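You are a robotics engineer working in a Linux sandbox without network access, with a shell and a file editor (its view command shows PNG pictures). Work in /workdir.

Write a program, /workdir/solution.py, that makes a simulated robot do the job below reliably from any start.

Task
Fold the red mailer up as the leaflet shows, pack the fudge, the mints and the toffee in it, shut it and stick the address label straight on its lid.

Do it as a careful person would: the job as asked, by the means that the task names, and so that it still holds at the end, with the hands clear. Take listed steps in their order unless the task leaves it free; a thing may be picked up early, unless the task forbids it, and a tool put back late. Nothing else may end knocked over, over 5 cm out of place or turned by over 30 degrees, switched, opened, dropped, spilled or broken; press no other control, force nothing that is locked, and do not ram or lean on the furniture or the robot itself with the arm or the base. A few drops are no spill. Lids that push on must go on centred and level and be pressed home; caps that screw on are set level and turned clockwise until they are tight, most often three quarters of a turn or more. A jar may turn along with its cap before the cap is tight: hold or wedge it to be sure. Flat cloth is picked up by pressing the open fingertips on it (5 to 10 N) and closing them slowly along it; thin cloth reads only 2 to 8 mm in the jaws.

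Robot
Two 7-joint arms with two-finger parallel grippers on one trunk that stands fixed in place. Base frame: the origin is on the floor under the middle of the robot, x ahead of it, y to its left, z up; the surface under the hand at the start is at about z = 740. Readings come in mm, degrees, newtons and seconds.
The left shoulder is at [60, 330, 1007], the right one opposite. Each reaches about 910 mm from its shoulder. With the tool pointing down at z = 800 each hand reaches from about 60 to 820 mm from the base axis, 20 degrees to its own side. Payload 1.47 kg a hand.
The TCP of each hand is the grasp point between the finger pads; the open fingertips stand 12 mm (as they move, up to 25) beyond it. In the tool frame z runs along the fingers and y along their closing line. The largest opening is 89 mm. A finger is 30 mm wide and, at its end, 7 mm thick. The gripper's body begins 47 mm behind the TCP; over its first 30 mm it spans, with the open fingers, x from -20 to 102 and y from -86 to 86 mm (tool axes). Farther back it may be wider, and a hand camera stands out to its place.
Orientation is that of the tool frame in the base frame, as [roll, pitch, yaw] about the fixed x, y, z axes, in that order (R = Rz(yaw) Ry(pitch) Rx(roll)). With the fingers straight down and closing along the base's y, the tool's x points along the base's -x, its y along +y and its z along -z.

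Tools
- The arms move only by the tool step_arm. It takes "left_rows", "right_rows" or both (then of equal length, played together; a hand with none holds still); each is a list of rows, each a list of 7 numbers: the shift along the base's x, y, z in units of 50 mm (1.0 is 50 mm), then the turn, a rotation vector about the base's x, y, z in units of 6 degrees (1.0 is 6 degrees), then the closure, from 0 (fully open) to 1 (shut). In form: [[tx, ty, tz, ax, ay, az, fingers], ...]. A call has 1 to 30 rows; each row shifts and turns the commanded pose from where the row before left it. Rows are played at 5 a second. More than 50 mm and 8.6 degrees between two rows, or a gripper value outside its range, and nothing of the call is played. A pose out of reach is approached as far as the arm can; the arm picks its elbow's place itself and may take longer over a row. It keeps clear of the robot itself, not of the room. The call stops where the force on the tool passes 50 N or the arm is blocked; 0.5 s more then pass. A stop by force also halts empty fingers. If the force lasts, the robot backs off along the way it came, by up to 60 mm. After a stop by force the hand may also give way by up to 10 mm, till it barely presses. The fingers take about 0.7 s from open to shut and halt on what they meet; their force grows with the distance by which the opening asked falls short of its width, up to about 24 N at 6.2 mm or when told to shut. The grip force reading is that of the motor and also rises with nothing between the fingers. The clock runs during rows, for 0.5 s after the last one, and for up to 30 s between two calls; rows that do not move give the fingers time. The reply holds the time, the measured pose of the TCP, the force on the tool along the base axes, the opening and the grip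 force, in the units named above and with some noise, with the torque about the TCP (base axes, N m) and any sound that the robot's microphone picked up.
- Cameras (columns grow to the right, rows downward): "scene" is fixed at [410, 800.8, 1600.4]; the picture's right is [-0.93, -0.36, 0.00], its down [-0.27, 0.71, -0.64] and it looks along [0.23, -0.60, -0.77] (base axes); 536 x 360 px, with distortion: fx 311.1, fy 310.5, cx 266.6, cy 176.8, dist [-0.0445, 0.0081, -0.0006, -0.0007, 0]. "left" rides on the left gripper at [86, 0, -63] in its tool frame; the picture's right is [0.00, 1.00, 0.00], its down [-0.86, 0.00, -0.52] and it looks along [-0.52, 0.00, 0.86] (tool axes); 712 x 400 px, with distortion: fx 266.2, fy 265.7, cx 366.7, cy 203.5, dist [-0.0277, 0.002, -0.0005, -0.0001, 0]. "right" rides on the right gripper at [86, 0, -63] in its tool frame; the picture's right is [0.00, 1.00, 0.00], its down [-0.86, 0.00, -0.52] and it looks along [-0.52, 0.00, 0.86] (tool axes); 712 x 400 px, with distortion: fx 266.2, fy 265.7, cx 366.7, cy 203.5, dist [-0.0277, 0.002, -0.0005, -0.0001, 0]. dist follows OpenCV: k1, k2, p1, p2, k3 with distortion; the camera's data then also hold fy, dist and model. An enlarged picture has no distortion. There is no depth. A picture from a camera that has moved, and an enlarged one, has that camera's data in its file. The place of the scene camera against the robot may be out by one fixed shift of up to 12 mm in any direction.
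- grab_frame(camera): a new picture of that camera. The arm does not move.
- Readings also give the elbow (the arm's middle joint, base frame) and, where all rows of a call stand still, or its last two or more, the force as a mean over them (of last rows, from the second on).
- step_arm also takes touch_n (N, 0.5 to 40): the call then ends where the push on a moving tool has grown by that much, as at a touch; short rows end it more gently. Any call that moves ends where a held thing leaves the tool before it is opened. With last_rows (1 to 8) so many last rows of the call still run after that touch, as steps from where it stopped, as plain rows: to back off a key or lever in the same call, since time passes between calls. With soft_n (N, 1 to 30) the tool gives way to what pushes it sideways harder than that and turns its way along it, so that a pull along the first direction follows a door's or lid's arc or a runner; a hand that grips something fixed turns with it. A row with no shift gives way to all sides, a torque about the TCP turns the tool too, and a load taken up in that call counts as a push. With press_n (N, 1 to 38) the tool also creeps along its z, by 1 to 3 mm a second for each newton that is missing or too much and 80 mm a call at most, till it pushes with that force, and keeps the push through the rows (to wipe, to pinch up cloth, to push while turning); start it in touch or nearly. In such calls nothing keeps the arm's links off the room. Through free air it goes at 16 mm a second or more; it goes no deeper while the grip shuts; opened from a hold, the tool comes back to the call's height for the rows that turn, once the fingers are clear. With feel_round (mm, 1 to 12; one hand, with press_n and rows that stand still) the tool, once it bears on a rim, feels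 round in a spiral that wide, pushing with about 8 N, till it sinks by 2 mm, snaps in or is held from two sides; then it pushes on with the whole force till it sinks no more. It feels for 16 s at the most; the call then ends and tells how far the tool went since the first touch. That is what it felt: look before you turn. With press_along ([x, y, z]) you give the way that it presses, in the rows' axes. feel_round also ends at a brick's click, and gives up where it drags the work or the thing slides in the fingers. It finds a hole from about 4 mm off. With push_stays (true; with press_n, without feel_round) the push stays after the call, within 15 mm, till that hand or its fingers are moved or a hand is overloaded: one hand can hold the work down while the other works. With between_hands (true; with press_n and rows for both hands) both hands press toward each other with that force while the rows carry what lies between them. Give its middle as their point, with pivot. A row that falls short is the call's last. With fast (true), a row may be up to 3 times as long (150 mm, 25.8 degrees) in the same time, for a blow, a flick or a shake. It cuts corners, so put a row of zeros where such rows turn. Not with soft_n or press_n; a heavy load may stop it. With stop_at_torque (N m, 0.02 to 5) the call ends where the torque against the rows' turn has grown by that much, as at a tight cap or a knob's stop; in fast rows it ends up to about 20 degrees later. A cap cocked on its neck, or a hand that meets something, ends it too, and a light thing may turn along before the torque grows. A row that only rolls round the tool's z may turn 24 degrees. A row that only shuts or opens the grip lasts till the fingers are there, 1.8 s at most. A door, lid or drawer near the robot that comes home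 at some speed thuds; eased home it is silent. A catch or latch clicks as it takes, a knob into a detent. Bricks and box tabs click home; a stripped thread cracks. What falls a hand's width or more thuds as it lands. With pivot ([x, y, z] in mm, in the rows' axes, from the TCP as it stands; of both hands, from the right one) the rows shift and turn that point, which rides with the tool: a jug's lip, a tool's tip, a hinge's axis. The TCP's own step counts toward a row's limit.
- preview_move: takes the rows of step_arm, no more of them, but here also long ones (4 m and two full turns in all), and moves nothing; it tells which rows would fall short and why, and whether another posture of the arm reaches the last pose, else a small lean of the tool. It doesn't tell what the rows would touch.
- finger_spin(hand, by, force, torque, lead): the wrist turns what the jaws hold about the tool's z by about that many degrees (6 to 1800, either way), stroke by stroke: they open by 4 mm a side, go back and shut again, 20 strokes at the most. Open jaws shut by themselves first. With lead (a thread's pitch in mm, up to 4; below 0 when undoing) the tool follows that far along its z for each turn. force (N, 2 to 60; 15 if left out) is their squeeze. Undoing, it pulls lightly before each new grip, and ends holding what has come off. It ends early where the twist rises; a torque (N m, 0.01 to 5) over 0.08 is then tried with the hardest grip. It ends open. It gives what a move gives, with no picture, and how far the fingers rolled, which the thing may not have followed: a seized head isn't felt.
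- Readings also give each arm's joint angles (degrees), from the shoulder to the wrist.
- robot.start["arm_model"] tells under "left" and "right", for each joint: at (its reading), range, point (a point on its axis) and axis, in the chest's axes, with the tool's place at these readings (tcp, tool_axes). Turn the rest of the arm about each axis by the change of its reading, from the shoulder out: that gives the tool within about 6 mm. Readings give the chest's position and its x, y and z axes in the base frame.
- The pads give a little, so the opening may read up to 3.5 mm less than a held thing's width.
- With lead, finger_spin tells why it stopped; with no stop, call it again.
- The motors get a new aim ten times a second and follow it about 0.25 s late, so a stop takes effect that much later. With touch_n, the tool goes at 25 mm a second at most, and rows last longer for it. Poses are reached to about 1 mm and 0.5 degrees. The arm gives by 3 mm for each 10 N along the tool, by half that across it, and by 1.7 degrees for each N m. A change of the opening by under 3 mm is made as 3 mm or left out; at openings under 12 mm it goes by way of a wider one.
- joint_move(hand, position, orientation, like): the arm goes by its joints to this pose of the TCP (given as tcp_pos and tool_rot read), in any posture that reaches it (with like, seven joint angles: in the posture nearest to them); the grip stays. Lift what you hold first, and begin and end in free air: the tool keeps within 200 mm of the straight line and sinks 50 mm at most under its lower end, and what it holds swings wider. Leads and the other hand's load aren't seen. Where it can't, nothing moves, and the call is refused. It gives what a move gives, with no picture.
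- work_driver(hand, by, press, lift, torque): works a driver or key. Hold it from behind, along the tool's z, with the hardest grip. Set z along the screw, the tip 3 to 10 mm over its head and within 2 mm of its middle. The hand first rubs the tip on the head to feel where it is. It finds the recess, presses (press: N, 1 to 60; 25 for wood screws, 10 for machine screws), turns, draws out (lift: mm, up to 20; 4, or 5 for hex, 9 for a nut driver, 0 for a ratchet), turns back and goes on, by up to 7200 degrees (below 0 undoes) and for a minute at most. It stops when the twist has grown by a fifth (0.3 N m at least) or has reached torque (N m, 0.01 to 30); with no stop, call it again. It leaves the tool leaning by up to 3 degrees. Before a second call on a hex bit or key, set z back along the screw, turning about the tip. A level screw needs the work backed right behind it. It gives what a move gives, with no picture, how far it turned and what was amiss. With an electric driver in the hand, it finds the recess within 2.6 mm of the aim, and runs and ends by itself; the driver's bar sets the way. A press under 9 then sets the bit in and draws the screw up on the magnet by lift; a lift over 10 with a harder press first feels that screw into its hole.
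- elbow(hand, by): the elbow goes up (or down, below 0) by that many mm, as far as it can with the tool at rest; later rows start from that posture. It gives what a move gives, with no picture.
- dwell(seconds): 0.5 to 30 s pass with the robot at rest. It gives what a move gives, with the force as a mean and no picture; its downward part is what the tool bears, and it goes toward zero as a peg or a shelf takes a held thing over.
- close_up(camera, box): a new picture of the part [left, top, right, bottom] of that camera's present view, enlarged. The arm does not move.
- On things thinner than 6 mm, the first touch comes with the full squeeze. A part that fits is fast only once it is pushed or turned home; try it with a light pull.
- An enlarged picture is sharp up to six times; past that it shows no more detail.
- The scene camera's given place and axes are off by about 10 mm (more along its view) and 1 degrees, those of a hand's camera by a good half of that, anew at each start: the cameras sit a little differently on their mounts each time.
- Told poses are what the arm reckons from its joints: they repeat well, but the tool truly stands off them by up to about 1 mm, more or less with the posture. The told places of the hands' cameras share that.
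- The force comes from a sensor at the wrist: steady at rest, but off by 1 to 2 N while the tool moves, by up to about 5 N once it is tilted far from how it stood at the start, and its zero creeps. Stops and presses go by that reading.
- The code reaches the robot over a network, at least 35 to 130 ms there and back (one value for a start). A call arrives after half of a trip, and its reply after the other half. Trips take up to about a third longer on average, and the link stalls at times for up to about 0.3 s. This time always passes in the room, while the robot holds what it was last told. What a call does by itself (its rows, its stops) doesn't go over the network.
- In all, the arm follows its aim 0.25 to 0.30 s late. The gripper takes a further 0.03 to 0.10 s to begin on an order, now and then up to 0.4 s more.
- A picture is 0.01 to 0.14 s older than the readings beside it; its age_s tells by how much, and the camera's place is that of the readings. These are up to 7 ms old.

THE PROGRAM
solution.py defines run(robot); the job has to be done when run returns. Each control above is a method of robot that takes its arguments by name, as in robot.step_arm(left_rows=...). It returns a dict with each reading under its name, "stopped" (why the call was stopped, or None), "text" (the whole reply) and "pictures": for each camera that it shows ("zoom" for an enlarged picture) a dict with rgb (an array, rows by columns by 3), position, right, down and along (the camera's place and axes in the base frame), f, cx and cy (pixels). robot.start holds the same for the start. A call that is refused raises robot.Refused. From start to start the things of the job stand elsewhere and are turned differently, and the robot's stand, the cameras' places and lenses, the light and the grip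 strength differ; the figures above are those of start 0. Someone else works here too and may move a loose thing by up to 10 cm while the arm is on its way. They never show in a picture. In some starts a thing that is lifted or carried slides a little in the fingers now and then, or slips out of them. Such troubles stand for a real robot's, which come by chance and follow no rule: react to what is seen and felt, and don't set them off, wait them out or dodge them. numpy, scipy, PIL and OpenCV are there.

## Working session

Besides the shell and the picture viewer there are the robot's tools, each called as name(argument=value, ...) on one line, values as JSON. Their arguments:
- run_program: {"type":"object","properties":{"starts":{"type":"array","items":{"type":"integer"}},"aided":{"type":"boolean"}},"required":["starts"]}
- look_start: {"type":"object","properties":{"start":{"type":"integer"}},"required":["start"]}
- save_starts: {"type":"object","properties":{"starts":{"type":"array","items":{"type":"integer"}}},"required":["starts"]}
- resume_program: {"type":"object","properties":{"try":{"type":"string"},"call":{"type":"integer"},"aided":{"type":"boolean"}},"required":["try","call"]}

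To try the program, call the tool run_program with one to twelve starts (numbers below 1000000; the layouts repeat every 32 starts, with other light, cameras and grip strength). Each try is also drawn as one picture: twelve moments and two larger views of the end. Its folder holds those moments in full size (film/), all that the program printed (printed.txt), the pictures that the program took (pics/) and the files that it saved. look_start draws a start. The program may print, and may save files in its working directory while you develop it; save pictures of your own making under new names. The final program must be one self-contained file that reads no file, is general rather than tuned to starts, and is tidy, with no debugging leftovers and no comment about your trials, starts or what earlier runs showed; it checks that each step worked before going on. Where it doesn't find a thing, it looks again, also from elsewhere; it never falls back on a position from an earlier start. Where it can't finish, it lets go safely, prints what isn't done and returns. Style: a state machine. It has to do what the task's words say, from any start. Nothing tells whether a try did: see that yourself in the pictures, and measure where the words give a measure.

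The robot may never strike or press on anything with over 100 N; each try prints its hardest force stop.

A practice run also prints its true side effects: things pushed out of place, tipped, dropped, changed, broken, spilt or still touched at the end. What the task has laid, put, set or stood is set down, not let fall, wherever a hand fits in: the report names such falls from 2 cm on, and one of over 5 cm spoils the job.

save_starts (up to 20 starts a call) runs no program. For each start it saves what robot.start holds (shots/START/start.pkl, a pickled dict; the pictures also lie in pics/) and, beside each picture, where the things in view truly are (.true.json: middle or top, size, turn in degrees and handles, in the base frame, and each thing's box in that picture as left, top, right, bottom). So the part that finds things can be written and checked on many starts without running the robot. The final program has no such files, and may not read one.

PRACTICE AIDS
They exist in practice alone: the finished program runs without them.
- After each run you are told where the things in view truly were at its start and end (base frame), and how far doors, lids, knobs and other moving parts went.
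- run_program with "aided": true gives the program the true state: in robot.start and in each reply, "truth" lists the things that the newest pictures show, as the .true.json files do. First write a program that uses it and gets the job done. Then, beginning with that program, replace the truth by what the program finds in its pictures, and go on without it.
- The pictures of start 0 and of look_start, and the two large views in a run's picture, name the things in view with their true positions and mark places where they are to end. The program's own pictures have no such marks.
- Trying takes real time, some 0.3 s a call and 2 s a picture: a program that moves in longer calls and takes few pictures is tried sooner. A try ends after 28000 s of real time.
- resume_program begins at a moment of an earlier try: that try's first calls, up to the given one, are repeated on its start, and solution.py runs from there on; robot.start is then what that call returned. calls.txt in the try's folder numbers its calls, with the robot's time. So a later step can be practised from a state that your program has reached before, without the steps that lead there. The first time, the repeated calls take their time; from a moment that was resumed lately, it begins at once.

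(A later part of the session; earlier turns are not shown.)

```bash
cd /workdir && cat src/g_job.py
```

```text
# ------------------------------------------------------------------ the job

def either(crease, low, high):
    """The settings that a crease may have."""
    return [{crease: float(angle)} for angle in range(low, high + 1, 10)]


def wall_settings(wall):
    """The same for the front or back wall, whose ears splay out when it is folded far over."""
    return [{**setting, **{f"{hand} {wall} ear": ear for hand in HANDS}}
            for setting in either(wall, 0, 110) for ear in (0.0, -20.0, -40.0)]


class Cell:
    """What is known about the things on the table, and the looks and small moves that all steps share."""

    def __init__(self, robot):
        self.robot, self.hands = robot, Hands(robot)
        self.mounts, self.gains = {hand: np.zeros(6) for hand in HANDS}, {}
        self.box = self.edge = self.easel = self.label = None
        self.sweets, self.packed, self.unsure = {}, [], []

    # ---- what is where

    @property
    def frame(self):
        return frame_of(self.box)

    def of(self, hand, poses):
        """Poses of the mailer's frame for this hand."""
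        return self.frame.place(poses, SIDE[hand])

    def edge_v(self):
        """Where the table's edge runs in the mailer's frame."""
        return self.edge[0] + self.edge[1] * self.box["y"] - self.box["x"]

    def within(self, state):
        """Where a thing lies in the mailer's frame."""
        return self.frame.local(frame_of(state).origin)[:2]

    def inside(self, state):
        return (np.abs(self.within(state)) < [85, 40]).all()

    def fixed(self):
        return ([Obstacle(self.easel, 275, 0.25)] if self.easel is not None else []) + (
            [block(self.label, STAND)] if self.label else [])

    def loose(self, but=None):
        return [block(state, SWEETS[name]) for name, state in self.sweets.items() if name not in self.packed + [but]]

    def panels(self):
        return [Obstacle(np.vstack([face.rim + 2 * face.skin, face.rim - 2 * face.skin])[:, :2],
                         face.rim[:, 2].max() - TABLE) for face in mailer_faces(self.box)]

    def open_table(self):
        where = on_table(self.edge)
        if self.easel is not None:
            where &= Obstacle(self.easel, 275).distances(np.dstack([GRID, np.zeros(GRID.shape[:2])])) > 10
        return where

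    # ---- looking

    def view(self, hand):
        picture = self.robot.grab_frame(camera=hand)["pictures"][hand]
        if hand not in self.gains:
            self.gains[hand] = colour_gains(View(picture, self.mounts[hand]))
        return View(picture, self.mounts[hand], self.gains[hand])

    def look(self, poses, high=130):
        self.hands.bring({hand: [pose] for hand, pose in poses.items()}, high)
        return [self.view(hand) for hand in poses]

    def look_round(self, poses):
        return [view for pose in poses
                for view in self.look({hand: ROOM.place(pose, SIDE[hand]) for hand in HANDS}, 290)]

    def watch(self, hands=HANDS, glance=()):
        """Look at the mailer again: it may have been moved, and the creases that were worked on have changed."""
        glances = [self.view(hand) for hand in glance]
        for pose in (WATCH, WATCH_HIGH, None):
            if pose:
                middle = square(*self.frame.world([0, 40, 0])[:2] - [40, 0])
                views = self.look({hand: middle.place(pose, SIDE[hand]) for hand in hands})
            elif hands == HANDS:
                views = self.look_round(SURVEY[1:])
            box, met = fit_mailer(views + glances * (pose is WATCH), self.box, self.unsure)
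            if met > 0.45:
                moved, self.box = self.frame.offset(frame_of(box))[0], box
                if moved < 60 or not pose:
                    self.unsure = []
                    return views
        raise Trouble("the mailer isn't where it was")

    def find_things(self, views):
        where = self.open_table()
        for name in SWEETS:
            found = name not in self.packed and find_sweet(views, name, where)
            if found:
                self.sweets[name] = found
        self.label = find_label(views, where) or self.label
        return self.label and len(self.sweets) == len(SWEETS)

    def hover(self, find, state, plan):
        """Look at a thing from where its plan starts, till it is found to lie where the plan expects it."""
        from_afar = None
        for _ in range(4):
            hand, poses = plan(state)
            self.hands.bring({hand: poses}, self.clear_height(hand, poses[0]))
            seen = find([self.view(hand)], near(state, 170) & self.open_table()) or from_afar
            if not seen:
                seen = from_afar = find(self.look_round(SURVEY + SEARCH), self.open_table())
                if not seen:
                    break
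            elif math.hypot(seen["x"] - state["x"], seen["y"] - state["y"]) < 25:
                return seen, hand
            state = seen
        raise Trouble("a thing isn't to be found")

    # ---- choosing

    def rating(self, hand, poses, obstacles):
        return min(self.hands.ease(hand, poses), room(swept(poses), obstacles))

    def clear_height(self, hand, goal):
        """How high the hand has to go on its way to this pose."""
        obstacles = self.panels() + self.fixed()
        return next((high for high in (130, 170, 220)
                     if room(swept(over(self.hands.aim[hand], goal, high)[:2]), obstacles) > 20), 270)

    def worker(self, work, support=None):
        """The hand that has more room for this work while the other one gives that support."""
        def rated(hand):
            ratings = [self.rating(hand, self.of(hand, work), self.fixed())]
            if support:
                ratings.append(self.rating(OTHER[hand], self.of(OTHER[hand], support), self.fixed()))
            return sorted(ratings)

        return max((RIGHT, LEFT), key=rated)

    # ---- small moves

    def follow(self, hand, poses, **options):
        return self.hands.move({hand: self.of(hand, poses)}, **options)

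    def start(self, hand, poses, then=(), high=130):
        """Go to the first of the poses and on through the others, in a posture that also suits what follows."""
        self.hands.bring({hand: self.of(hand, [*poses, *then])}, high)
        if poses[1:]:
            self.follow(hand, poses[1:])

    def lift(self, hand, height=60):
        self.hands.move({hand: self.hands.by(hand, z=height)})

    def drag(self, ways, force):
        """Press the fingertips on what lies under them and take it along; then make up for the arms' give."""
        hands = self.hands
        hands.move({hand: hands.by(hand, z=-12) for hand in ways}, step=4, touch_n=2)
        pressing = {"press_n": force, "press_along": [0, 0, -1]}
        hands.move({hand: hands.aim[hand] for hand in ways}, wait=5, **pressing)

        def level(hand, pose):
            return shifted(pose, z=hands.aim[hand].tip[2] - pose.tip[2])

        hands.move({hand: [level(hand, pose) for pose in way] for hand, way in ways.items()},
                   step=12, twist=3, wait=1, **pressing)
        lags = {hand: np.clip(way[-1].tip - hands.measured(hand).tip, -6, 6)[:2] for hand, way in ways.items()}
        hands.move({hand: level(hand, shifted(way[-1], *lags[hand])) for hand, way in ways.items()}, wait=1, **pressing)
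        hands.move({hand: hands.by(hand, z=60) for hand in ways})

    def overfold(self, hand, end, first, target):
        """Fold a wall down by steps till it is so far over that it will spring back to upright."""
        angle = first
        for _ in range(9):
            self.follow(hand, [overfold(end, angle)], step=4, wait=1)
            reached = overfold_angle(end, self.frame.local(self.hands.measured(hand).tip))
            force = self.hands.force(hand)[2]
            if reached > target - 1 or force > 39:
                return
            angle += min(12, 1.3 * (target - reached), 0.9 * (44 - force))

    def grip(self, hand, astride, shut, high):
        """Take hold of an upright panel."""
        self.start(hand, astride[:1], astride, high)
        if self.follow(hand, astride[1:], touch_n=9):
            raise Trouble("a finger has landed on the card")
        self.follow(hand, [shut], step=1, wait=3)
        if not 1 < self.hands.gap(hand) < 9:
            raise Trouble("the fingers haven't got the card")

    def fold(self, hand, approach, fold, leave):
        self.start(hand, approach, fold + leave)
        self.follow(hand, fold, step=12, wait=2)
        self.follow(hand, leave, step=20)

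    def sweet_finder(self, name):
        return lambda views, where: find_sweet(views, name, where)

    def slide_aside(self, name, busy):
        """Slide a sweet to where it is out of the way and can be gripped."""
        size = SWEETS[name]

        def way(state):
            goal = parking_place(state, size, busy, self.loose(name) + self.panels(), self.fixed(), self.edge)
            return slide_way(state, goal), goal

        def plan(state):
            poses = way(state)[0]
            return (LEFT if state["y"] > self.box["y"] else RIGHT), [shifted(poses[0], gap=OPEN)] + poses

        state, hand = self.hover(self.sweet_finder(name), self.sweets[name], plan)
        self.sweets[name] = state
        if self.inside(state):
            return
        poses, goal = way(state)
        self.hands.move({hand: [poses[0], shifted(poses[1], z=40)]})
        self.hands.move({hand: shifted(poses[1], z=4)}, step=5, touch_n=4)
        self.drag({hand: poses[2:3]}, 4)
        self.hands.move({hand: shifted(poses[3], gap=OPEN)}, wait=1)
        self.sweets[name] = find_sweet([self.view(hand)], name, near(goal, 260) & self.open_table()) or goal

    def retreat(self):
        """Set down a sweet or let go of the card, and draw the hands back along their fingers.

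        A hand that pinches the mailer keeps it in place till the other one is clear.
        """
        hands = self.hands
        hands.wary = True
        for hand in sorted(HANDS, key=lambda hand: hands.gap(hand) < 6):
            hands.resync(hand)
            gap, squeezing = hands.gap(hand), hands.gap(hand) > hands.aim[hand].gap + 1
            if squeezing and gap > 40 and hands.aim[hand].gap < 1:
                hands.move({hand: hands.by(hand, z=TABLE + 3 - hands.aim[hand].tip[2])}, step=5, touch_n=4)
            if squeezing or 6 < gap < 26:
                hands.jaws(hand, min(OPEN, max(26, gap + 8)), wait=3)
            if hands.aim[hand].tip[2] < TABLE + 200:
                hands.move({hand: hands.by(hand, *(-90 * hands.aim[hand].axes[:, 2]))}, exact=False, touch_n=15)


class Job(Cell):
    """A state machine. `decide` checks what has been achieved and names the step that is due."""

    def __init__(self, robot):
        super().__init__(robot)
        self.places, self.labelled = None, False
        self.done, self.visits = set(), Counter()

    def run(self):
        state = self.decide
        while state:
            try:
                state = state()
            except (Trouble, self.robot.Refused, ValueError, cv2.error) as trouble:
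                print(f"{state.__name__}: {trouble}")
                self.visits["trouble"] += 1
                state = self.recover if self.visits["trouble"] < 16 else None
        self.finish()

    def goals(self):
        """What is to be done, in its order: the words for it, whether it holds, and the step towards it."""
        def folded(part, least):
            return all(self.box[crease] > least for crease in CREASES if crease.endswith(part))

        return (("find the things", lambda: self.places, self.survey),
                ("raise the back wall", lambda: folded("back", 76), self.raise_back),
                ("raise the front wall", lambda: folded("front", 76), self.raise_front),
                ("fold the ears", lambda: folded("ear", 40), self.fold_ears),
                ("fold the side walls", lambda: folded("outer", 80), self.fold_side),
                ("pack the sweets", lambda: len(self.packed) == len(SWEETS), self.pack),
                ("fold the wings", lambda: folded("wing", 70), self.fold_wing),
                ("shut the lid", lambda: folded("lid", 85), self.shut_lid),
                ("stick on the label", lambda: self.labelled, self.stick_label))

    def decide(self):
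        self.hands.wary = False
        for goal, holds, step in self.goals():
            if goal not in self.done and not holds():
                self.visits[goal] += 1
                return step if self.visits[goal] <= 12 else None
            self.done.add(goal)
        return None

    def check(self):
        self.watch()
        return self.decide

    def recover(self):
        self.retreat()
        return self.check if self.places else self.decide

    def finish(self):
        try:
            self.retreat()
            self.hands.bring({hand: [ROOM.place(REST, SIDE[hand])] for hand in HANDS}, 270)
        except (Trouble, self.robot.Refused) as trouble:
            print(f"finish: {trouble}")
        left = [goal for goal, _, _ in self.goals() if goal not in self.done]
        print("Not done: " + ", ".join(left) if left else "The mailer is packed, shut and labelled.")

    # ---- getting ready

    def survey(self):
        views = self.look_round(SURVEY)
        if find_blank(views) is None:
            views += self.look_round(SEARCH)
        blank = find_blank(views)
        if blank is None:
            raise Trouble("no flat mailer is to be seen")
        self.box, met = calibrate(views, self.mounts, blank)
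        self.edge = find_table_edge(views[4:])
        if met < 0.4 or self.edge is None:
            raise Trouble("the mailer or the table's edge can't be made out")
        self.easel = find_easel(views, self.box, on_table(self.edge))
        if not self.find_things(views) and not self.find_things(views + self.look_round(SEARCH)):
            raise Trouble("a sweet or the label isn't to be seen")
        self.places = work_places(self.edge, self.fixed())
        return self.decide

    def in_place(self):
        shift, angle = self.frame.offset(self.places[0])
        return shift < 14 and angle < 2.5 and -6 < self.edge_v() - OVERHANG < 4

    def clear_table(self):
        """Slide the sweets out of the way of the blank and of the hands."""
        first, second = self.places
        route = drag_route(self.box, first, self.edge, self.fixed(), self.loose())
        busy = np.vstack([mailer_swept(self.box, route + [second]), work_points(second, BOX_WORK)])
        for name in sorted(self.sweets, key=lambda name: -abs(self.sweets[name]["y"])):
            if self.visits[name] < 2 and room(busy, [block(self.sweets[name], SWEETS[name])]) < 5:
                self.visits[name] += 1
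                self.slide_aside(name, busy)
                return self.clear_table
        return self.place_blank

    def place_blank(self):
        """Two fingertips drag the blank square to the table's edge, with its front wall overhanging.
< truncated lines 336-423 >
...[self.frame, self.places[1]])
            self.hands.move({hand: [frame.place(GRIP_FRONT, SIDE[hand]) for frame in frames]}, step=15, wait=1)
            self.box.update(x=frames[-1].x, y=frames[-1].y, yaw=frames[-1].yaw)
            self.watch([OTHER[hand]])

    def let_go_front(self, hand):
        self.hands.jaws(hand, 30, wait=2)
        self.follow(hand, [shifted(GRIP_FRONT, 30, 0, 90, 30)])

    def fold_ears(self):
        hand = RIGHT if min(self.box["right back ear"], self.box["right front ear"]) <= 40 else LEFT
        self.hold_in_place(OTHER[hand])
        self.unsure = [[{ear: 90.0}] + either(ear, -50, 10) for ear in (f"{hand} back ear", f"{hand} front ear")]
        for end in (1, -1):
            self.fold(hand, *ear_fold(end))
        self.square_back(hand)
        self.let_go_front(OTHER[hand])
        return self.check

    def square_back(self, hand):
        """Push the back wall upright, so that its ears lie on the floor."""
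        self.unsure.append(either("back", 70, 90))
        self.start(hand, BEHIND_LID[:1], BEHIND_LID)
        self.follow(hand, BEHIND_LID[1:], step=20, wait=3)
        self.follow(hand, BEHIND_LID[1::-1], step=30)

    def fold_side(self):
        """A side panel is rolled over the ears and latched, while the other hand holds the front wall."""
        hand = LEFT if self.box["left outer"] <= 80 else RIGHT
        self.hold_in_place(OTHER[hand])
        self.unsure = [[side_wall(hand, *angles)
                        for angles in (LATCHED, (55, 37, 68), (40, 37, 68), (45, 0, 0), (0, 0, 0))]]
        if self.box["back"] < 86:
            self.square_back(hand)
        if self.box[f"{hand} inner"] < 35:
            self.roll_side(hand)
        else:
            way = side_again(self.box[f"{hand} outer"])
            self.start(hand, way[:1], way + SIDE_IN + OFF_SIDE)
            self.follow(hand, way[1:], step=10, wait=1)
        if self.follow(hand, SIDE_IN[:-1], step=3, touch_n=25):
            raise Trouble("a finger has landed on the side wall")
        self.latch(hand)
        self.follow(hand, OFF_SIDE[:1], wait=2)
        self.follow(hand, OFF_SIDE[1:])
        self.let_go_front(OTHER[hand])
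        self.watch(glance=[hand])
        if self.box[f"{hand} outer"] > 80:
            self.box.update(side_wall(hand, *LATCHED))
        return self.decide

    def roll_side(self, hand):
        """The holding hand tips the mailer a little, so that a finger gets under the flat side panel."""
        holder = OTHER[hand]
        level, side = self.hands.aim[holder], SIDE[holder]
        tipped = swung(level, self.frame.world([103 * side, 0, 0]), turn(*self.frame.axes[:, 1] * 8 * side))
        self.start(hand, TO_SIDE[:1], TO_SIDE + UNDER_SIDE + SIDE_UP + SIDE_OVER + SIDE_IN + OFF_SIDE)
        self.hands.move({hand: self.of(hand, TO_SIDE[1]), holder: tipped})
        self.hands.move({hand: self.of(hand, UNDER_SIDE), holder: [tipped, tipped, level]}, step=15)
        self.follow(hand, SIDE_UP, step=20, wait=1)
        self.follow(hand, SIDE_OVER, step=10, wait=1)

    def latch(self, hand):
        """The jaws squeeze the tabs over their slots, then hold the wall loosely while the palm presses it home."""
        hands = self.hands
        hands.heard = ""
        for gap, force in ((9.8, 16), (9.8, 19), (8.6, 24), (10.5, 19), (8.6, 29), (9.2, 19), (9.8, 29), (8.6, 29)):
            self.follow(hand, SIDE_IN[-2:], step=8, wait=3)
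            if hands.gap(hand) < 6:
                return
            hands.jaws(hand, PALM_ON_SIDE.gap)
            self.follow(hand, [PALM_ON_SIDE], step=6, wait=1)
            hands.jaws(hand, gap, wait=3)
            hands.press(hand, force, rows=8)
            hands.move({hand: hands.by(hand, gap=15)}, wait=3, press_n=force, press_along=[0, 0, -1])
            if "click" in hands.heard:
                hands.press(hand, 22)
                return

    # ---- packing

    def carry_way(self, hand, grasp, u):
        """From a grasp round the upright lid to above a place in the mailer."""
        way = [shifted(grasp, z=95, gap=0)]
        beside, behind, _ = self.frame.local(grasp.tip) * [SIDE[hand], 1, 1]
        if behind > 59:
            way.append(way[0]._replace(tip=self.frame.world([max(beside, 270) * SIDE[hand], behind, 100])))
        if beside > 110 or behind > 59:
            way.append(self.of(hand, BESIDE_BOX))
        return way + [self.of(hand, at(u, 3, 100, PACKER))]

    def best_grasp(self, name, state):
        """The hand for a sweet, its way down to it and into the mailer, and how much room that leaves."""
        hand = LEFT if state["y"] > self.box["y"] else RIGHT
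        if self.inside(state):
            return hand, self.of(hand, [OVER_BOX]), math.inf
        obstacles = self.fixed() + self.loose(name) + self.panels()
        ways = [(way + self.carry_way(hand, way[-1], 0), room(swept(way), obstacles))
                for way in grasps(state, SWEETS[name])]
        return hand, *max(((way, min(clearance, self.hands.ease(hand, way))) for way, clearance in ways),
                          key=lambda rated: min(15, rated[1]) - rated[0][0].axes[0, 0])

    def pick(self, hand, name):
        """Grip a sweet by its narrow sides."""
        hands, size = self.hands, SWEETS[name]
        way = max(grasps(self.sweets[name], size), key=lambda way: way[0].axes[:, 0] @ hands.aim[hand].axes[:, 0])
        self.visits[name, "picked"] += 1
        hands.move({hand: way[:2]})
        if hands.move({hand: way[2]}, step=5, touch_n=7):
            raise Trouble(f"the fingers don't get round the {name}")
        hands.jaws(hand, size[1])
        hands.jaws(hand, 0, wait=2)
        if abs(hands.gap(hand) - size[1]) > 6:
            hands.jaws(hand, way[2].gap)
            raise Trouble(f"the fingers haven't got the {name}")

    def carry(self, hand, name, u):
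        """Set the gripped sweet down in the mailer; if it meets a wall, try a little to either side."""
        hands = self.hands
        lost = hands.move({hand: self.carry_way(hand, hands.aim[hand], u)}, step=30, carrying=True)
        self.sweets[name].update(x=hands.aim[hand].tip[0], y=hands.aim[hand].tip[1])
        for v in (3, 11, -5, 19, -13):
            if lost or hands.gap(hand) < 10:
                hands.jaws(hand, 0)
                raise Trouble(f"the {name} slipped out")
            self.follow(hand, [at(u, v, 72, PACKER)])
            self.follow(hand, [at(u, v, 3 if u else ABOVE_SWEETS, PACKER)], step=5, touch_n=4)
            if hands.aim[hand].tip[2] < TABLE + 30:
                break
        else:
            self.follow(hand, [at(u, v, 100, PACKER), BESIDE_BOX], step=30)
            self.sweets[name].update(x=hands.aim[hand].tip[0], y=hands.aim[hand].tip[1])
            raise Trouble(f"the {name} doesn't go in")
        hands.jaws(hand, SWEETS[name][1] + 6, wait=2)
        hands.move({hand: [hands.by(hand, z=70), self.of(hand, shifted(OVER_BOX, u))]}, step=25, wait=1)

    def slot(self, hand):
        """Where the next sweet goes, as this hand's u."""
        taken = [self.within(self.sweets[name])[0] * SIDE[hand] for name in self.packed]
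        return 37 if not taken else -math.copysign(37, taken[0]) if len(taken) == 1 else 0

    def slide_inside(self, hand, u, v, goal):
        """Slide the sweet that lies at this place in the mailer to the goal's u."""
        above = at(np.clip(u, -60, 60), np.clip(v, -15, 15), 90, PACKER)
        self.follow(hand, [above, shifted(above, z=-50)], wait=1)
        self.follow(hand, [shifted(above, z=-70)], step=5, touch_n=3)
        self.drag({hand: self.of(hand, [shifted(above, goal - u, 3 - v)])}, 4)

    def settle(self, hand, name, slot):
        """A sweet that has fallen into the mailer is slid to its place."""
        u, v = self.within(self.sweets[name]) * [SIDE[hand], 1]
        if abs(u - slot) > 9 and not (slot and 1 < u / slot < 1.65):
            self.slide_inside(hand, u, v, slot)
            self.sweets[name].update(zip("xy", self.frame.world([slot * SIDE[hand], 3, 0])))

    def spread(self, hand):
        """The fingertips go between two sweets and push them apart."""
        self.follow(hand, SPREAD[:2], wait=2)
        if not self.follow(hand, SPREAD[2:3], step=5, touch_n=6):
            self.follow(hand, SPREAD[3:-1], step=3, wait=2)
            self.follow(hand, SPREAD[-1:], wait=1)
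        self.lift(hand, 85)

    def gather(self, hand):
        """The outer sweets are slid back in, out of the way of the lid's wings."""
        for side in (1, -1):
            self.slide_inside(hand, 58 * side, 3, 48 * side)

    def hemmed_in(self, name):
        """Whether a sweet is better slid to a freer place before it is gripped."""
        return self.visits[name, "freed"] < 3 and (self.visits[name, "picked"] > 2
                                                   or self.best_grasp(name, self.sweets[name])[2] < 4)

    def pack(self):
        """Two sweets go in side by side and are pushed apart; the narrowest goes between them."""
        name = min((name for name in SWEETS if name not in self.packed), key=lambda name: name == "mints")
        hand = None
        if not self.hemmed_in(name):
            self.sweets[name], hand = self.hover(self.sweet_finder(name), self.sweets[name],
                                                 lambda state: self.best_grasp(name, state)[:2])
        if not hand or self.hemmed_in(name):
            self.slide_aside(name, work_points(self.frame, BOX_WORK))
            self.visits[name, "freed"] += 1
            self.visits[name, "picked"] = 0
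            return self.pack
        slot = self.slot(hand)
        if not self.inside(self.sweets[name]):
            self.pick(hand, name)
            self.carry(hand, name, slot)
            seen = find_sweet([self.view(hand)], name, near(self.box, 110) & self.open_table())
            if not seen or not self.inside(seen):
                raise Trouble(f"the {name} isn't in the mailer")
            self.sweets[name] = seen
        self.settle(hand, name, slot)
        self.packed.append(name)
        if len(self.packed) == 2:
            self.spread(hand)
        elif len(self.packed) == 3:
            self.gather(hand)
        return self.check

    # ---- the lid

    def fold_wing(self):
        hand = RIGHT if self.box["right wing"] <= 70 else LEFT
        holder = OTHER[hand]
        self.unsure = [either(f"{hand} wing", -20, 110)]
        self.grip(holder, ASTRIDE_FLAP, shifted(ASTRIDE_FLAP[-1], gap=0), 270)
        self.fold(hand, *wing_fold())
        self.hands.jaws(holder, 50, wait=2)
        self.follow(holder, [ASTRIDE_FLAP[0], shifted(ASTRIDE_FLAP[0], 150, -40)])
        return self.check

    def shut_lid(self):
        """One hand backs the mailer; the other creases the flap, tucks it in and presses the lid home."""
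        if self.edge_v() > -40:
            print("The mailer has come too near the table's edge.")
            return None
        hand = self.worker(FLAP_DOWN + FLAP_HELD + tuck(0), BACKSTOP)
        holder, lid, flap = OTHER[hand], self.box["lid"], self.box["flap"]
        self.unsure = [[dict(zip(("lid", "flap"), angles)) for angles in ((91, 88), (60, 50), (25, 55), (0, 10))]]
        self.start(holder, BACKSTOP)
        if flap < 40:
            self.crease_flap(hand)
        else:
            astride = astride_corner(lid, flap, gap=38)
            self.start(hand, [shifted(astride, z=35), astride], tuck(lid), high=270)
        self.follow(hand, tuck(lid), step=6, wait=1)
        self.follow(hand, [ON_LID], step=5, touch_n=14)
        self.lift(hand)
        self.follow(holder, [shifted(BACKSTOP[-1], v=15), BACKSTOP[0]], exact=False)
        return self.check

    def crease_flap(self, hand):
        """A straight flap is kinked in the jaws. It is pressed down level; there the jaws open astride its crease."""
        if self.box["flap"] < 14:
            self.grip(hand, ASTRIDE_FLAP, kink(0, 0), 270)
            self.follow(hand, KINK, step=6, twist=5, wait=1)
            self.hands.jaws(hand, 40)
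            self.follow(hand, [shifted(KINK[-1], 20, -18, 60, 40)])
        self.start(hand, FLAP_DOWN[:1], FLAP_DOWN + FLAP_HELD + tuck(0), high=270)
        self.follow(hand, FLAP_DOWN[1:], step=6, wait=1)
        self.follow(hand, FLAP_HELD, step=3, wait=1)

    # ---- the label

    def stick_label(self):
        """One hand peels the label off its stand and lays it on the lid; the other presses it down."""
        hands = self.hands
        hand = LEFT if self.label["y"] > self.box["y"] else RIGHT
        helper, side = OTHER[hand], SIDE[hand]
        self.label, _ = self.hover(find_label, self.label,
                                   lambda label: (hand, [frame_of(label).place(OVER_LABEL, side)]))
        stand = frame_of(self.label)
        pick, lay = max(((stand.place(label_pick(axes), side), label_lay(axes, side)) for axes in LABEL_TAKERS),
                        key=lambda ways: min(8, self.rating(hand, ways[0], self.panels()),
                                             hands.ease(hand, self.of(hand, ways[1]))))
        whole = pick + self.of(hand, lay)
        hands.bring({hand: whole if hands.ease(hand, whole) > 6 else pick}, 160)
        if hands.move({hand: pick[1:3]}, step=5, wait=1, touch_n=6):
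            raise Trouble("a finger has met the label's stand")
        hands.move({hand: pick[3]}, step=2, wait=3)
        hands.move({hand: hands.by(hand, z=45)}, step=4)
        self.lift(hand, 40)
        if fit_label([self.view(hand)], self.label):
            raise Trouble("the label has stayed on its stand")
        self.watch([helper])
        self.start(hand, lay[:1], lay, high=165)
        self.follow(hand, lay[1:], step=4, wait=1)
        u = LABEL_SPOT * SIDE[helper]
        self.start(helper, [at(u + 80, 40, 130, SMOOTHER), at(u, 25, 80, SMOOTHER)])
        self.follow(helper, [at(u, 25, 50, SMOOTHER)], step=4, touch_n=4)
        hands.press(helper, 14, stay=True)
        self.follow(hand, [shifted(lay[-1], z=2, gap=14)], wait=3)
        self.follow(hand, [shifted(lay[-1], 0, -25, 14, 14), shifted(lay[-1], 0, -40, 32, 14)], step=8)
        self.follow(hand, [shifted(lay[-1], 150, -40, 110, 14)._replace(axes=tool(90))])
        for v in (30, 0, -30):
            hands.move({helper: [hands.by(helper, z=16), self.of(helper, at(u, v, 80, SMOOTHER))]}, wait=1)
            self.follow(helper, [at(u, v, 50, SMOOTHER)], step=4, touch_n=4)
            hands.press(helper, 14)
        return self.check_label

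    def check_label(self):
        """A label that sticks askew can't be put right."""
        views = self.watch()
        x, y, _ = self.frame.world([LABEL_SPOT, 0, 0])
        seen = fit_label(views, {"x": x, "y": y, "z": LID_TOP, "yaw": self.box["yaw"]})
        self.labelled = bool(seen) and abs(wrap(seen["yaw"] - self.box["yaw"], 180)) < 6
        return None if seen and not self.labelled else self.decide


def run(robot):
    Job(robot).run()
```

```bash
cd /workdir && sed -n 330,426p src/g_job.py; grep -n "SWEETS *=" -A3 src/c_model.py; grep -n "SPREAD\|PACKER\|ABOVE_SWEETS\|OVER_BOX" src/e_paths.py src/f_plan.py
```

```text
                self.slide_aside(name, busy)
                return self.clear_table
        return self.place_blank

    def place_blank(self):
        """Two fingertips drag the blank square to the table's edge, with its front wall overhanging.

        They slip a little, so they aim beyond the goal when a short drag has not sufficed.
        """
        goal, short = self.places[0], 0
        for _ in range(14):
            self.watch()
            if self.in_place():
                return self.lift_lid if self.box["back"] < 35 else self.decide
            shift, angle = self.frame.offset(goal)
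            short = short + 1 if shift < 15 and angle < 8 else 0
            aim = part_way(self.frame, goal, ramp(short, [1, 3], [1, 2]))
            route = drag_route(self.box, aim, self.edge, self.fixed(), self.loose())
            frames = [frame for frame in frames_along(route, 30, 6) if self.frame.offset(frame)[1] <= 62]
            turned = wrap(frames[-1].yaw - self.frame.yaw)
            across = 0 if angle <= 45 else wrap(-90 - turned / 2 - self.frame.yaw)
            grips = [Frame(*frame.world([0, -12, 0])[:2], frame.yaw + across) for frame in frames]
            ways = {hand: [grip.place(DRAGGER, SIDE[hand]) for grip in grips] for hand in HANDS}
            self.hands.bring(ways, 100)
            self.drag(ways, 7)
            self.box.update(x=frames[-1].x, y=frames[-1].y, yaw=frames[-1].yaw)
        raise Trouble("the blank doesn't come to its place")

    # ---- front and back wall

    def raise_back(self):
        return self.clear_table if self.box["back"] < 35 else self.crease_back

    def lift_lid(self):
        """One hand tips the blank over the table's edge, so that the other gets under the lid and raises it."""
        hands, edge = self.hands, self.edge_v()
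        level = seesaw(edge, 0)
        aside = shifted(level, 60, 0, 130)._replace(axes=tool(90))
        hand = self.worker(UNDER_LID + LID_ARC[:5], [shifted(level, z=60), seesaw(edge, 27)])
        holder = OTHER[hand]
        self.unsure = [either("back", 0, 70)]
        self.start(holder, [aside, shifted(level, z=60), shifted(level, z=8)], [seesaw(edge, 27)])
        self.start(hand, UNDER_LID[:1], UNDER_LID + BACK_WALL_DOWN)
        self.follow(holder, [level], step=3, wait=1)
        self.follow(holder, [seesaw(edge, tilt) for tilt in (9, 18, 27)], twist=3, wait=2)
        self.follow(hand, UNDER_LID[1:], step=15)
        self.follow(holder, [seesaw(edge, tilt) for tilt in (18, 9, 0, -3)], twist=3, wait=1)
        hands.press(holder, 16, stay=True)
        self.follow(hand, LID_ARC[:5], step=12, wait=1)
        self.follow(hand, LID_ARC[3::-1] + [BESIDE_LID], step=20)
        hands.move({holder: [hands.by(holder, z=60), self.of(holder, aside)]})
        return self.check

    def crease_back(self):
        """The back wall is folded far over, so that it springs back to upright."""
        behind = swung(LID_ARC[0], np.array([0, 59, 0]), turn(x=self.box["back"] - 48))._replace(axes=LIFTER)
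        way = [shifted(behind, 105), behind] + [pose for pose in BACK_WALL_DOWN[1:] if pose.tip[1] < behind.tip[1]]
        hand = self.worker(way + BACK_WALL_FREE, ON_SIDE_PANEL)
        self.unsure = [wall_settings("back")]
        self.start(OTHER[hand], ON_SIDE_PANEL)
        self.hands.press(OTHER[hand], 22, stay=True)
        self.start(hand, way[:1], way + BACK_WALL_FREE)
        self.follow(hand, way[1:-1], step=15)
        self.follow(hand, way[-1:], step=8)
        self.overfold(hand, 1, 135, 158)
        self.follow(hand, BACK_WALL_FREE, step=15)
        return self.check

    def raise_front(self):
        overhangs = -95 < self.edge_v() < -54 and self.frame.offset(self.places[0])[1] < 10
        return self.crease_front if overhangs or self.box["front"] > 30 else self.place_blank

    def crease_front(self):
        """A finger scoops the front wall up from below the table's edge and folds it far over."""
        hand = self.worker(TO_FRONT + SCOOP + FRONT_WALL_UP, ON_FLOOR)
        self.unsure = [wall_settings("front")]
        self.start(OTHER[hand], ON_FLOOR, high=200)
        self.hands.press(OTHER[hand], 25, stay=True)
        self.start(hand, TO_FRONT, SCOOP + FRONT_WALL_UP + FRONT_WALL_FREE)
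        self.follow(hand, SCOOP, step=4)
        self.follow(hand, FRONT_WALL_UP, step=6)
        self.overfold(hand, -1, 150, 164)
        self.follow(hand, FRONT_WALL_FREE, step=12)
        self.follow(OTHER[hand], ON_FLOOR[1::-1])
        return self.check

    # ---- ears and side walls

    def hold_in_place(self, hand):
        """Grip the front wall, and slide the mailer to where both arms have room if it isn't there."""
        self.grip(hand, ASTRIDE_FRONT, GRIP_FRONT, 130)
        shift, angle = self.frame.offset(self.places[1])
        if shift > 20 or angle > 6:
            frames = frames_along([self.frame, self.places[1]])
            self.hands.move({hand: [frame.place(GRIP_FRONT, SIDE[hand]) for frame in frames]}, step=15, wait=1)
            self.box.update(x=frames[-1].x, y=frames[-1].y, yaw=frames[-1].yaw)
            self.watch([OTHER[hand]])
4:SWEETS = {"fudge": np.array([90, 50, 19]), "mints": np.array([75, 48, 18]), "toffee": np.array([90, 48, 19])}
5-LABEL, LABEL_HEIGHT, STAND = (64, 92), 70.0, np.array([92, 104, 72])
6-
7-Face = namedtuple("Face", "rim skin")
src/e_paths.py:142:PACKER = tool(-90, 0, -10)
src/e_paths.py:143:BESIDE_BOX = at(220, -25, 100, PACKER)
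src/e_paths.py:144:ABOVE_SWEETS = 15.0
src/e_paths.py:145:OVER_BOX = at(0, -10, 120, PACKER, 70)
src/e_paths.py:146:SPREAD = [at(0, 3, ABOVE_SWEETS + z, PACKER, gap) for z, gap in (
src/f_plan.py:139:        [at(0, 0, z, PACKER, size[1] + 22) for z in (120, 30, 5.5)]) for quarter in (-90, 90)]
```

```bash
cd /workdir && cat src/e_paths.py; cat gaps.py
```

```text
# ------------------------------------------------------------------ hand paths, in the mailer's frame

SURVEY = [at(230, 380, 340, tool(-90, 0, -10), OPEN), at(230, 450, 320, tool(180), OPEN),
          at(200, 520, 300, tool(90), OPEN)]
SEARCH = [at(330, 600, 330, tool(-90, 0, -25), OPEN), at(380, 430, 340, tool(90), OPEN)]
REST = at(280, 400, 320, tool(0), OPEN)
WATCH = at(190, 0, 210, tool(0, 20), OPEN)
WATCH_HIGH = at(210, 0, 290, tool(0, 25), OPEN)
OVERHANG = -70.0
DRAGGER = at(90, 0, 10, tool(0, 8))
FINGER = np.array([[i * x, j * y, z] for x, y, z in [(15, 6.5, 0), (15, 6.5, -25), (9, 13, -8.5), (9, 13, -25)]
                   for i in (1, -1) for j in (1, -1)])


def against(point, normal, axes):
    """Shut fingers that just touch the card whose middle plane has this point and outward normal."""
    normal = np.array(normal, float)
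    return Pose(point + normal * (CARD / 2 - (FINGER @ axes.T @ normal).min()), axes, 0.0)


def seesaw(edge, tilt):
    """Open fingers astride the table's edge; tilting them down on the overhang lifts the lid."""
    return swung(at(40, edge + 7, 0, tool(180), OPEN), np.array([0, edge - 8, 0]), turn(x=tilt))


LIFTER = tool(90, 45)
UNDER_LID = [at(150, 215, 170, LIFTER), at(120, 222, 108, LIFTER), at(70, 222, 62, LIFTER)]
LID_ARC = [at(70, v, z, LIFTER) for v, z in
           ((196, 114), (156, 142), (108, 157), (68, 160), (34, 155), (8, 148), (-17, 138))]
BESIDE_LID = at(175, 196, 114, LIFTER)
ON_SIDE_PANEL = [at(190, 0, 70, tool(-90, 25)), at(190, 0, 10, tool(-90, 25))]
ON_FLOOR = [at(u, v, z, tool(-90, 15, -10)) for u, v, z in ((60, -15, 90), (45, -5, 20), (45, 21, 11))]


def on_wall(end, angle, radius):
    """The point of the outer face of the front (end -1) or back (end 1) wall, folded by this angle."""
    return np.array([0, end * (59 + radius * cosd(angle) + 1.4 * sind(angle)),
                     1.4 + radius * sind(angle) - 1.4 * cosd(angle)])


def overfold(end, angle, radius=50):
    """Fingertips on a wall that is folded past upright; beyond 160 degrees they go straight down."""
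    u, behind, camera = (40, 13.5, 90) if end > 0 else (45, 5, 0)
    tip = on_wall(end, min(angle, 160), radius) + [u, end * behind, 1 - 0.85 * max(0, angle - 160)]
    return Pose(tip, tool(camera), 0.0)


def overfold_angle(end, tip):
    """How far a wall is folded when the fingertips on it are here."""
    return 180 - math.degrees(math.atan2(tip[2] - 3.9, 59 - end * tip[1] + (13.5 if end > 0 else 5)))


BACK_WALL_DOWN = LID_ARC + [at(40, 47, 46, tool(90))]
BACK_WALL_FREE = [overfold(1, angle, 54) for angle in (150, 135, 120, 105)] + [
    at(u, v, z, tool(90)) for u, v, z in ((60, 110, 60), (120, 125, 130), (200, 110, 150))]


def on_front(angle, radius, past, squeeze):
    """Shut fingers that reach `past` beyond a point of the front wall; they straighten as the wall rises."""
    lean, camera = ramp(angle, [65, 100], [25, 0]), ramp(angle, [70, 120], [90, 0])
    along, ahead = np.array([0, -sind(lean), cosd(lean)]), np.array([0, cosd(lean), sind(lean)])
    thickness = 15 * sind(camera) + 6.5 * cosd(camera)
    return Pose(on_wall(-1, angle, radius) + [45, 0, 0] - past * along - (thickness - squeeze) * ahead,
                tool(camera, 0, -lean), 0.0)


TO_FRONT = [shifted(on_front(0, 58, 15, -10), 30, -15, 100), on_front(0, 58, 15, -10)]
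SCOOP = [on_front(angle, 58, 15, ramp(angle, [0, 4, 25, 45], [4, 7, 7, 4]))
         for angle in (0, 4, 8, 12, 20, 30, 40, 50, 60)]
FRONT_WALL_UP = [on_front(angle, ramp(angle, [65, 110], [43, 50]), 0, 0) for angle in range(70, 131, 10)]
FRONT_WALL_FREE = [overfold(-1, angle) for angle in (150, 135, 120, 105, 90)] + [
    at(45, -90, 60, tool(0)), at(90, -90, 120, tool(0))]
ASTRIDE_FRONT = [at(80, -63, 110, tool(0, 20), 36), at(50, -61, 21, tool(0, 20), 36)]
GRIP_FRONT = at(50, -59, 20, tool(0, 20))


def on_ear(end, angle):
    """Shut fingers behind the front (end -1) or back (end 1) ear, folded by this angle."""
    if end > 0:
        axes = tool(-90, ramp(angle, [40, 90, 130, 170], [52, 32, 16, 8]),
                    ramp(angle, [60, 100, 170], [-10, -15, -23]))
        radius, z = ramp(angle, [0, 60, 120], [42, 36, 34]), ramp(angle, [40, 110], [13, 15])
    else:
        axes, radius, z = tool(-90, ramp(angle, [60, 130], [20, 10])), 36, 12
    c, s = cosd(angle), sind(angle)
    return against([99.8 + radius * c, end * (60 - radius * s), z], [s, end * c, 0], axes)


def ear_fold(end):
    """The way to an ear, its fold far past square so that it stays square, and the way off it."""
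    first, last = on_ear(end, -55 if end > 0 else -62), on_ear(end, 80)
    approach = [shifted(first, 45, 5, 110), shifted(first, 20, 5, 15)] if end > 0 else [shifted(first, 20, 0, 75)]
    return (approach + [first], [on_ear(end, angle) for angle in (*range(-30, 170, 15), 176)],
            [on_ear(end, angle) for angle in (160, 140, 120, 100, 80)]
            + [shifted(last, 25, 0, 10), shifted(last, 45, -30 if end > 0 else 0, 85)])


def wing_fold():
    """The same for a wing of the upright lid."""
    def on_wing(angle):
        return shifted(on_ear(1, angle), -8.3, -1, 105)

    first, last = on_wing(-35), on_wing(75)
    return ([shifted(first, 45, 5, 20), first],
            [on_wing(angle) for angle in (*range(-20, 170, 15), 176)],
            [on_wing(angle) for angle in (160, 140, 120, 100, 75)] + [shifted(last, 25), shifted(last, 60, -20, 20)])


BEHIND_LID = [at(u, v, z, tool(-90, 45)) for u, v, z in ((190, 120, 135), (85, 120, 115), (85, 63, 115))]


def under_side(angle):
    """Shut fingers under the far end of a side panel that is raised by this angle."""
    c, s = cosd(angle), sind(angle)
    below = ramp(angle, [45, 90], [9, 12])
    return at(103.2 + 106 * c + below * s, -15, 1.4 + 106 * s - below * c, tool(-90, ramp(angle, [45, 90], [45, 8])))


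def roll(inner, z, outer=None, lean=6):
    """Open fingers astride a side wall, with their faces at these u."""
    outer = outer or inner + 62
    return at((inner + outer) / 2, lean - 18, z, tool(-90, 0, -lean), outer - inner)


def side_again(outer):
    """A side wall that has sprung back half curled is taken between the jaws and stood up again."""
    astride = at(84, -12, 50, tool(-90, 10, -6), 52)
    way = [swung(astride, np.array([103.2, 0, 1.4]), turn(y=lean)) for lean in np.linspace(min(45, 90 - outer), 0, 5)]
    return [shifted(way[0], *(-55 * way[0].axes[:, 2]))] + way


TO_SIDE = [shifted(under_side(10), 50, 0, 50), shifted(under_side(10), 35, 0, -1)]
UNDER_SIDE = [shifted(under_side(10), z=-1), under_side(15), under_side(25)]
SIDE_UP = [under_side(angle) for angle in (35, 45, 55, 65, 75, 85, 90)] + [roll(112, 106)]
SIDE_OVER = [roll(u, z) for u, z in ((100, 105), (85, 101), (72, 92), (62, 80), (57, 66), (56, 50))]
SIDE_IN = [roll(inner, z, outer, 10) for inner, z, outer in (
    (61, 38, 116), (67, 29, 113), (74, 22, 111), (83, 15, 109), (92, 10, 107.5), (99.8, 10, 99.8))]
PALM_ON_SIDE = at(99.8, 22, 33, tool(-90, 0, -40), 13)
OFF_SIDE = [shifted(PALM_ON_SIDE, gap=26), shifted(PALM_ON_SIDE, 0, -42, 47, 26),
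            at(110, -40, 130, tool(-90, 0, -10), 26)]

PACKER = tool(-90, 0, -10)
BESIDE_BOX = at(220, -25, 100, PACKER)
ABOVE_SWEETS = 15.0
OVER_BOX = at(0, -10, 120, PACKER, 70)
SPREAD = [at(0, 3, ABOVE_SWEETS + z, PACKER, gap) for z, gap in (
    (70, 0), (15, 0), (0.5, 0), (0.5, 14), (0.5, 30), (0.5, 45), (0.5, 58), (0.5, 50))]
ASTRIDE_FLAP = [at(35, 59, 255, tool(0, 20), 50), at(10, 59, 183, tool(0, 20), 50)]
BACKSTOP = [at(u, v, z, tool(90, 42, 25), 50) for u, v, z in ((190, 100, 120), (50, 100, 45), (10, 79, 36))]


def flap_crease(lid):
    return np.array([0, 59 - 114.3 * sind(lid), 59.7 + 114.3 * cosd(lid)])


def kink(lid, flap, down=2):
    """The pinched flap, turned about its crease."""
    rotation = turn(x=lid + flap)
    return Pose(flap_crease(lid) + rotation @ [10, 0, 9] - [0, 0, down], rotation @ tool(0, 20), 0.0)


def on_flap(flap):
    """Shut fingers on the edge of the upright lid's flap."""
    return Pose(flap_crease(0) + turn(x=flap) @ [0, CARD / 2, 51.4] + [0, 4.4, -0.9], tool(90, 10), 0.0)


def astride_corner(lid, flap, lean=0.0, gap=44):
    """Open fingers over the flap's crease: one bends the flap in while the other pushes the lid down."""
    radius = (gap * cosd(lid - lean) - CARD / 2 * (1 - cosd(flap))) / sind(flap)
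    front = flap_crease(lid) + turn(x=lid + flap) @ [0, CARD / 2, radius]
    return Pose(front + turn(x=lean) @ [0, gap / 2, 0], tool(0, 0, -lean), gap)


def tuck(lid):
    """From this angle of the lid on, the flap is led down behind the front wall."""
    return [astride_corner(*setting) for setting in (
        (15, 92, 0), (30, 100, 4), (45, 110, 8), (55, 118, 12), (63, 118, 12), (70, 110, 12), (79, 101, 12))
        if setting[0] > min(lid, 50)] + [at(0, -55, 74, tool(0), 60)]


KINK = [kink(-3, 12), kink(-6, 24), kink(-6, 36), kink(0, 18, 0)]
FLAP_DOWN = [shifted(on_flap(10), z=20)] + [on_flap(flap) for flap in (10, 20, 30, 45, 60, 75, 85)]
FLAP_HELD = [shifted(astride_corner(3, 82), v=-15, gap=0), astride_corner(3, 82)]
ON_LID = at(0, -55, 52, tool(0), 60)
LID_TOP, LABEL_SPOT = 59.5, 20.0
OVER_LABEL = at(0, -10, 190, tool(-90, 0, -20), OPEN)
SMOOTHER = tool(90, 25, 10)
# The jaws always slope by 45 degrees; the wrist may swing aside about their closing line to spare the elbow.
LABEL_TAKERS = [tool(camera, 0, -45) @ turn(y=swing) for swing in (0, 20, -15, 35, 50) for camera in (180, 0)]


def label_pick(axes):
    """In the label's frame: the open jaws go round its free end and shut so that it bends at its first fold."""
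    fold = np.array([0, -15.3, LABEL_HEIGHT])
    pinch = fold + 15 * np.array([0, -cosd(45), sind(45)])
    return [at(0, -75, 130, axes, 26), at(0, -65, LABEL_HEIGHT + 0.5, axes, 26),
            at(0, -33, LABEL_HEIGHT + 0.5, axes, 26), Pose(pinch, axes, 0.0)]


def label_lay(axes, side):
    """The hanging label meets the lid with its far end and is laid down towards the front."""
    return [at(LABEL_SPOT * side, v, LID_TOP + z, axes) for v, z in
            ((-7, 90), (-7, 64), (-13, 52), (-22, 38), (-29, 24), (-33, 14))]


import pickle,glob,sys,numpy as np
for d in sorted(glob.glob(f'/workdir/runs/{sys.argv[1]}*')):
    F=pickle.load(open(d+'/fits.pkl','rb')); out=None
    for f in F:
        T=f[5]
        if all(k in T for k in ('fudge','mints','toffee','red mailer')) and all(T[k]['centre'][2]>751 for k in ('fudge','mints','toffee')):
            m=T['red mailer']; a=np.radians(m['yaw']); u=np.array([np.cos(a),np.sin(a)]); v=np.array([-u[1],u[0]])
            out={k:(round(float((np.array(T[k]['centre'][:2])-m['centre'][:2])@u)),round(float((np.array(T[k]['centre'][:2])-m['centre'][:2])@v)),round((T[k]['yaw']-m['yaw'])%180-90)) for k in ('fudge','mints','toffee')}
    print(d[-12:],out)
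```

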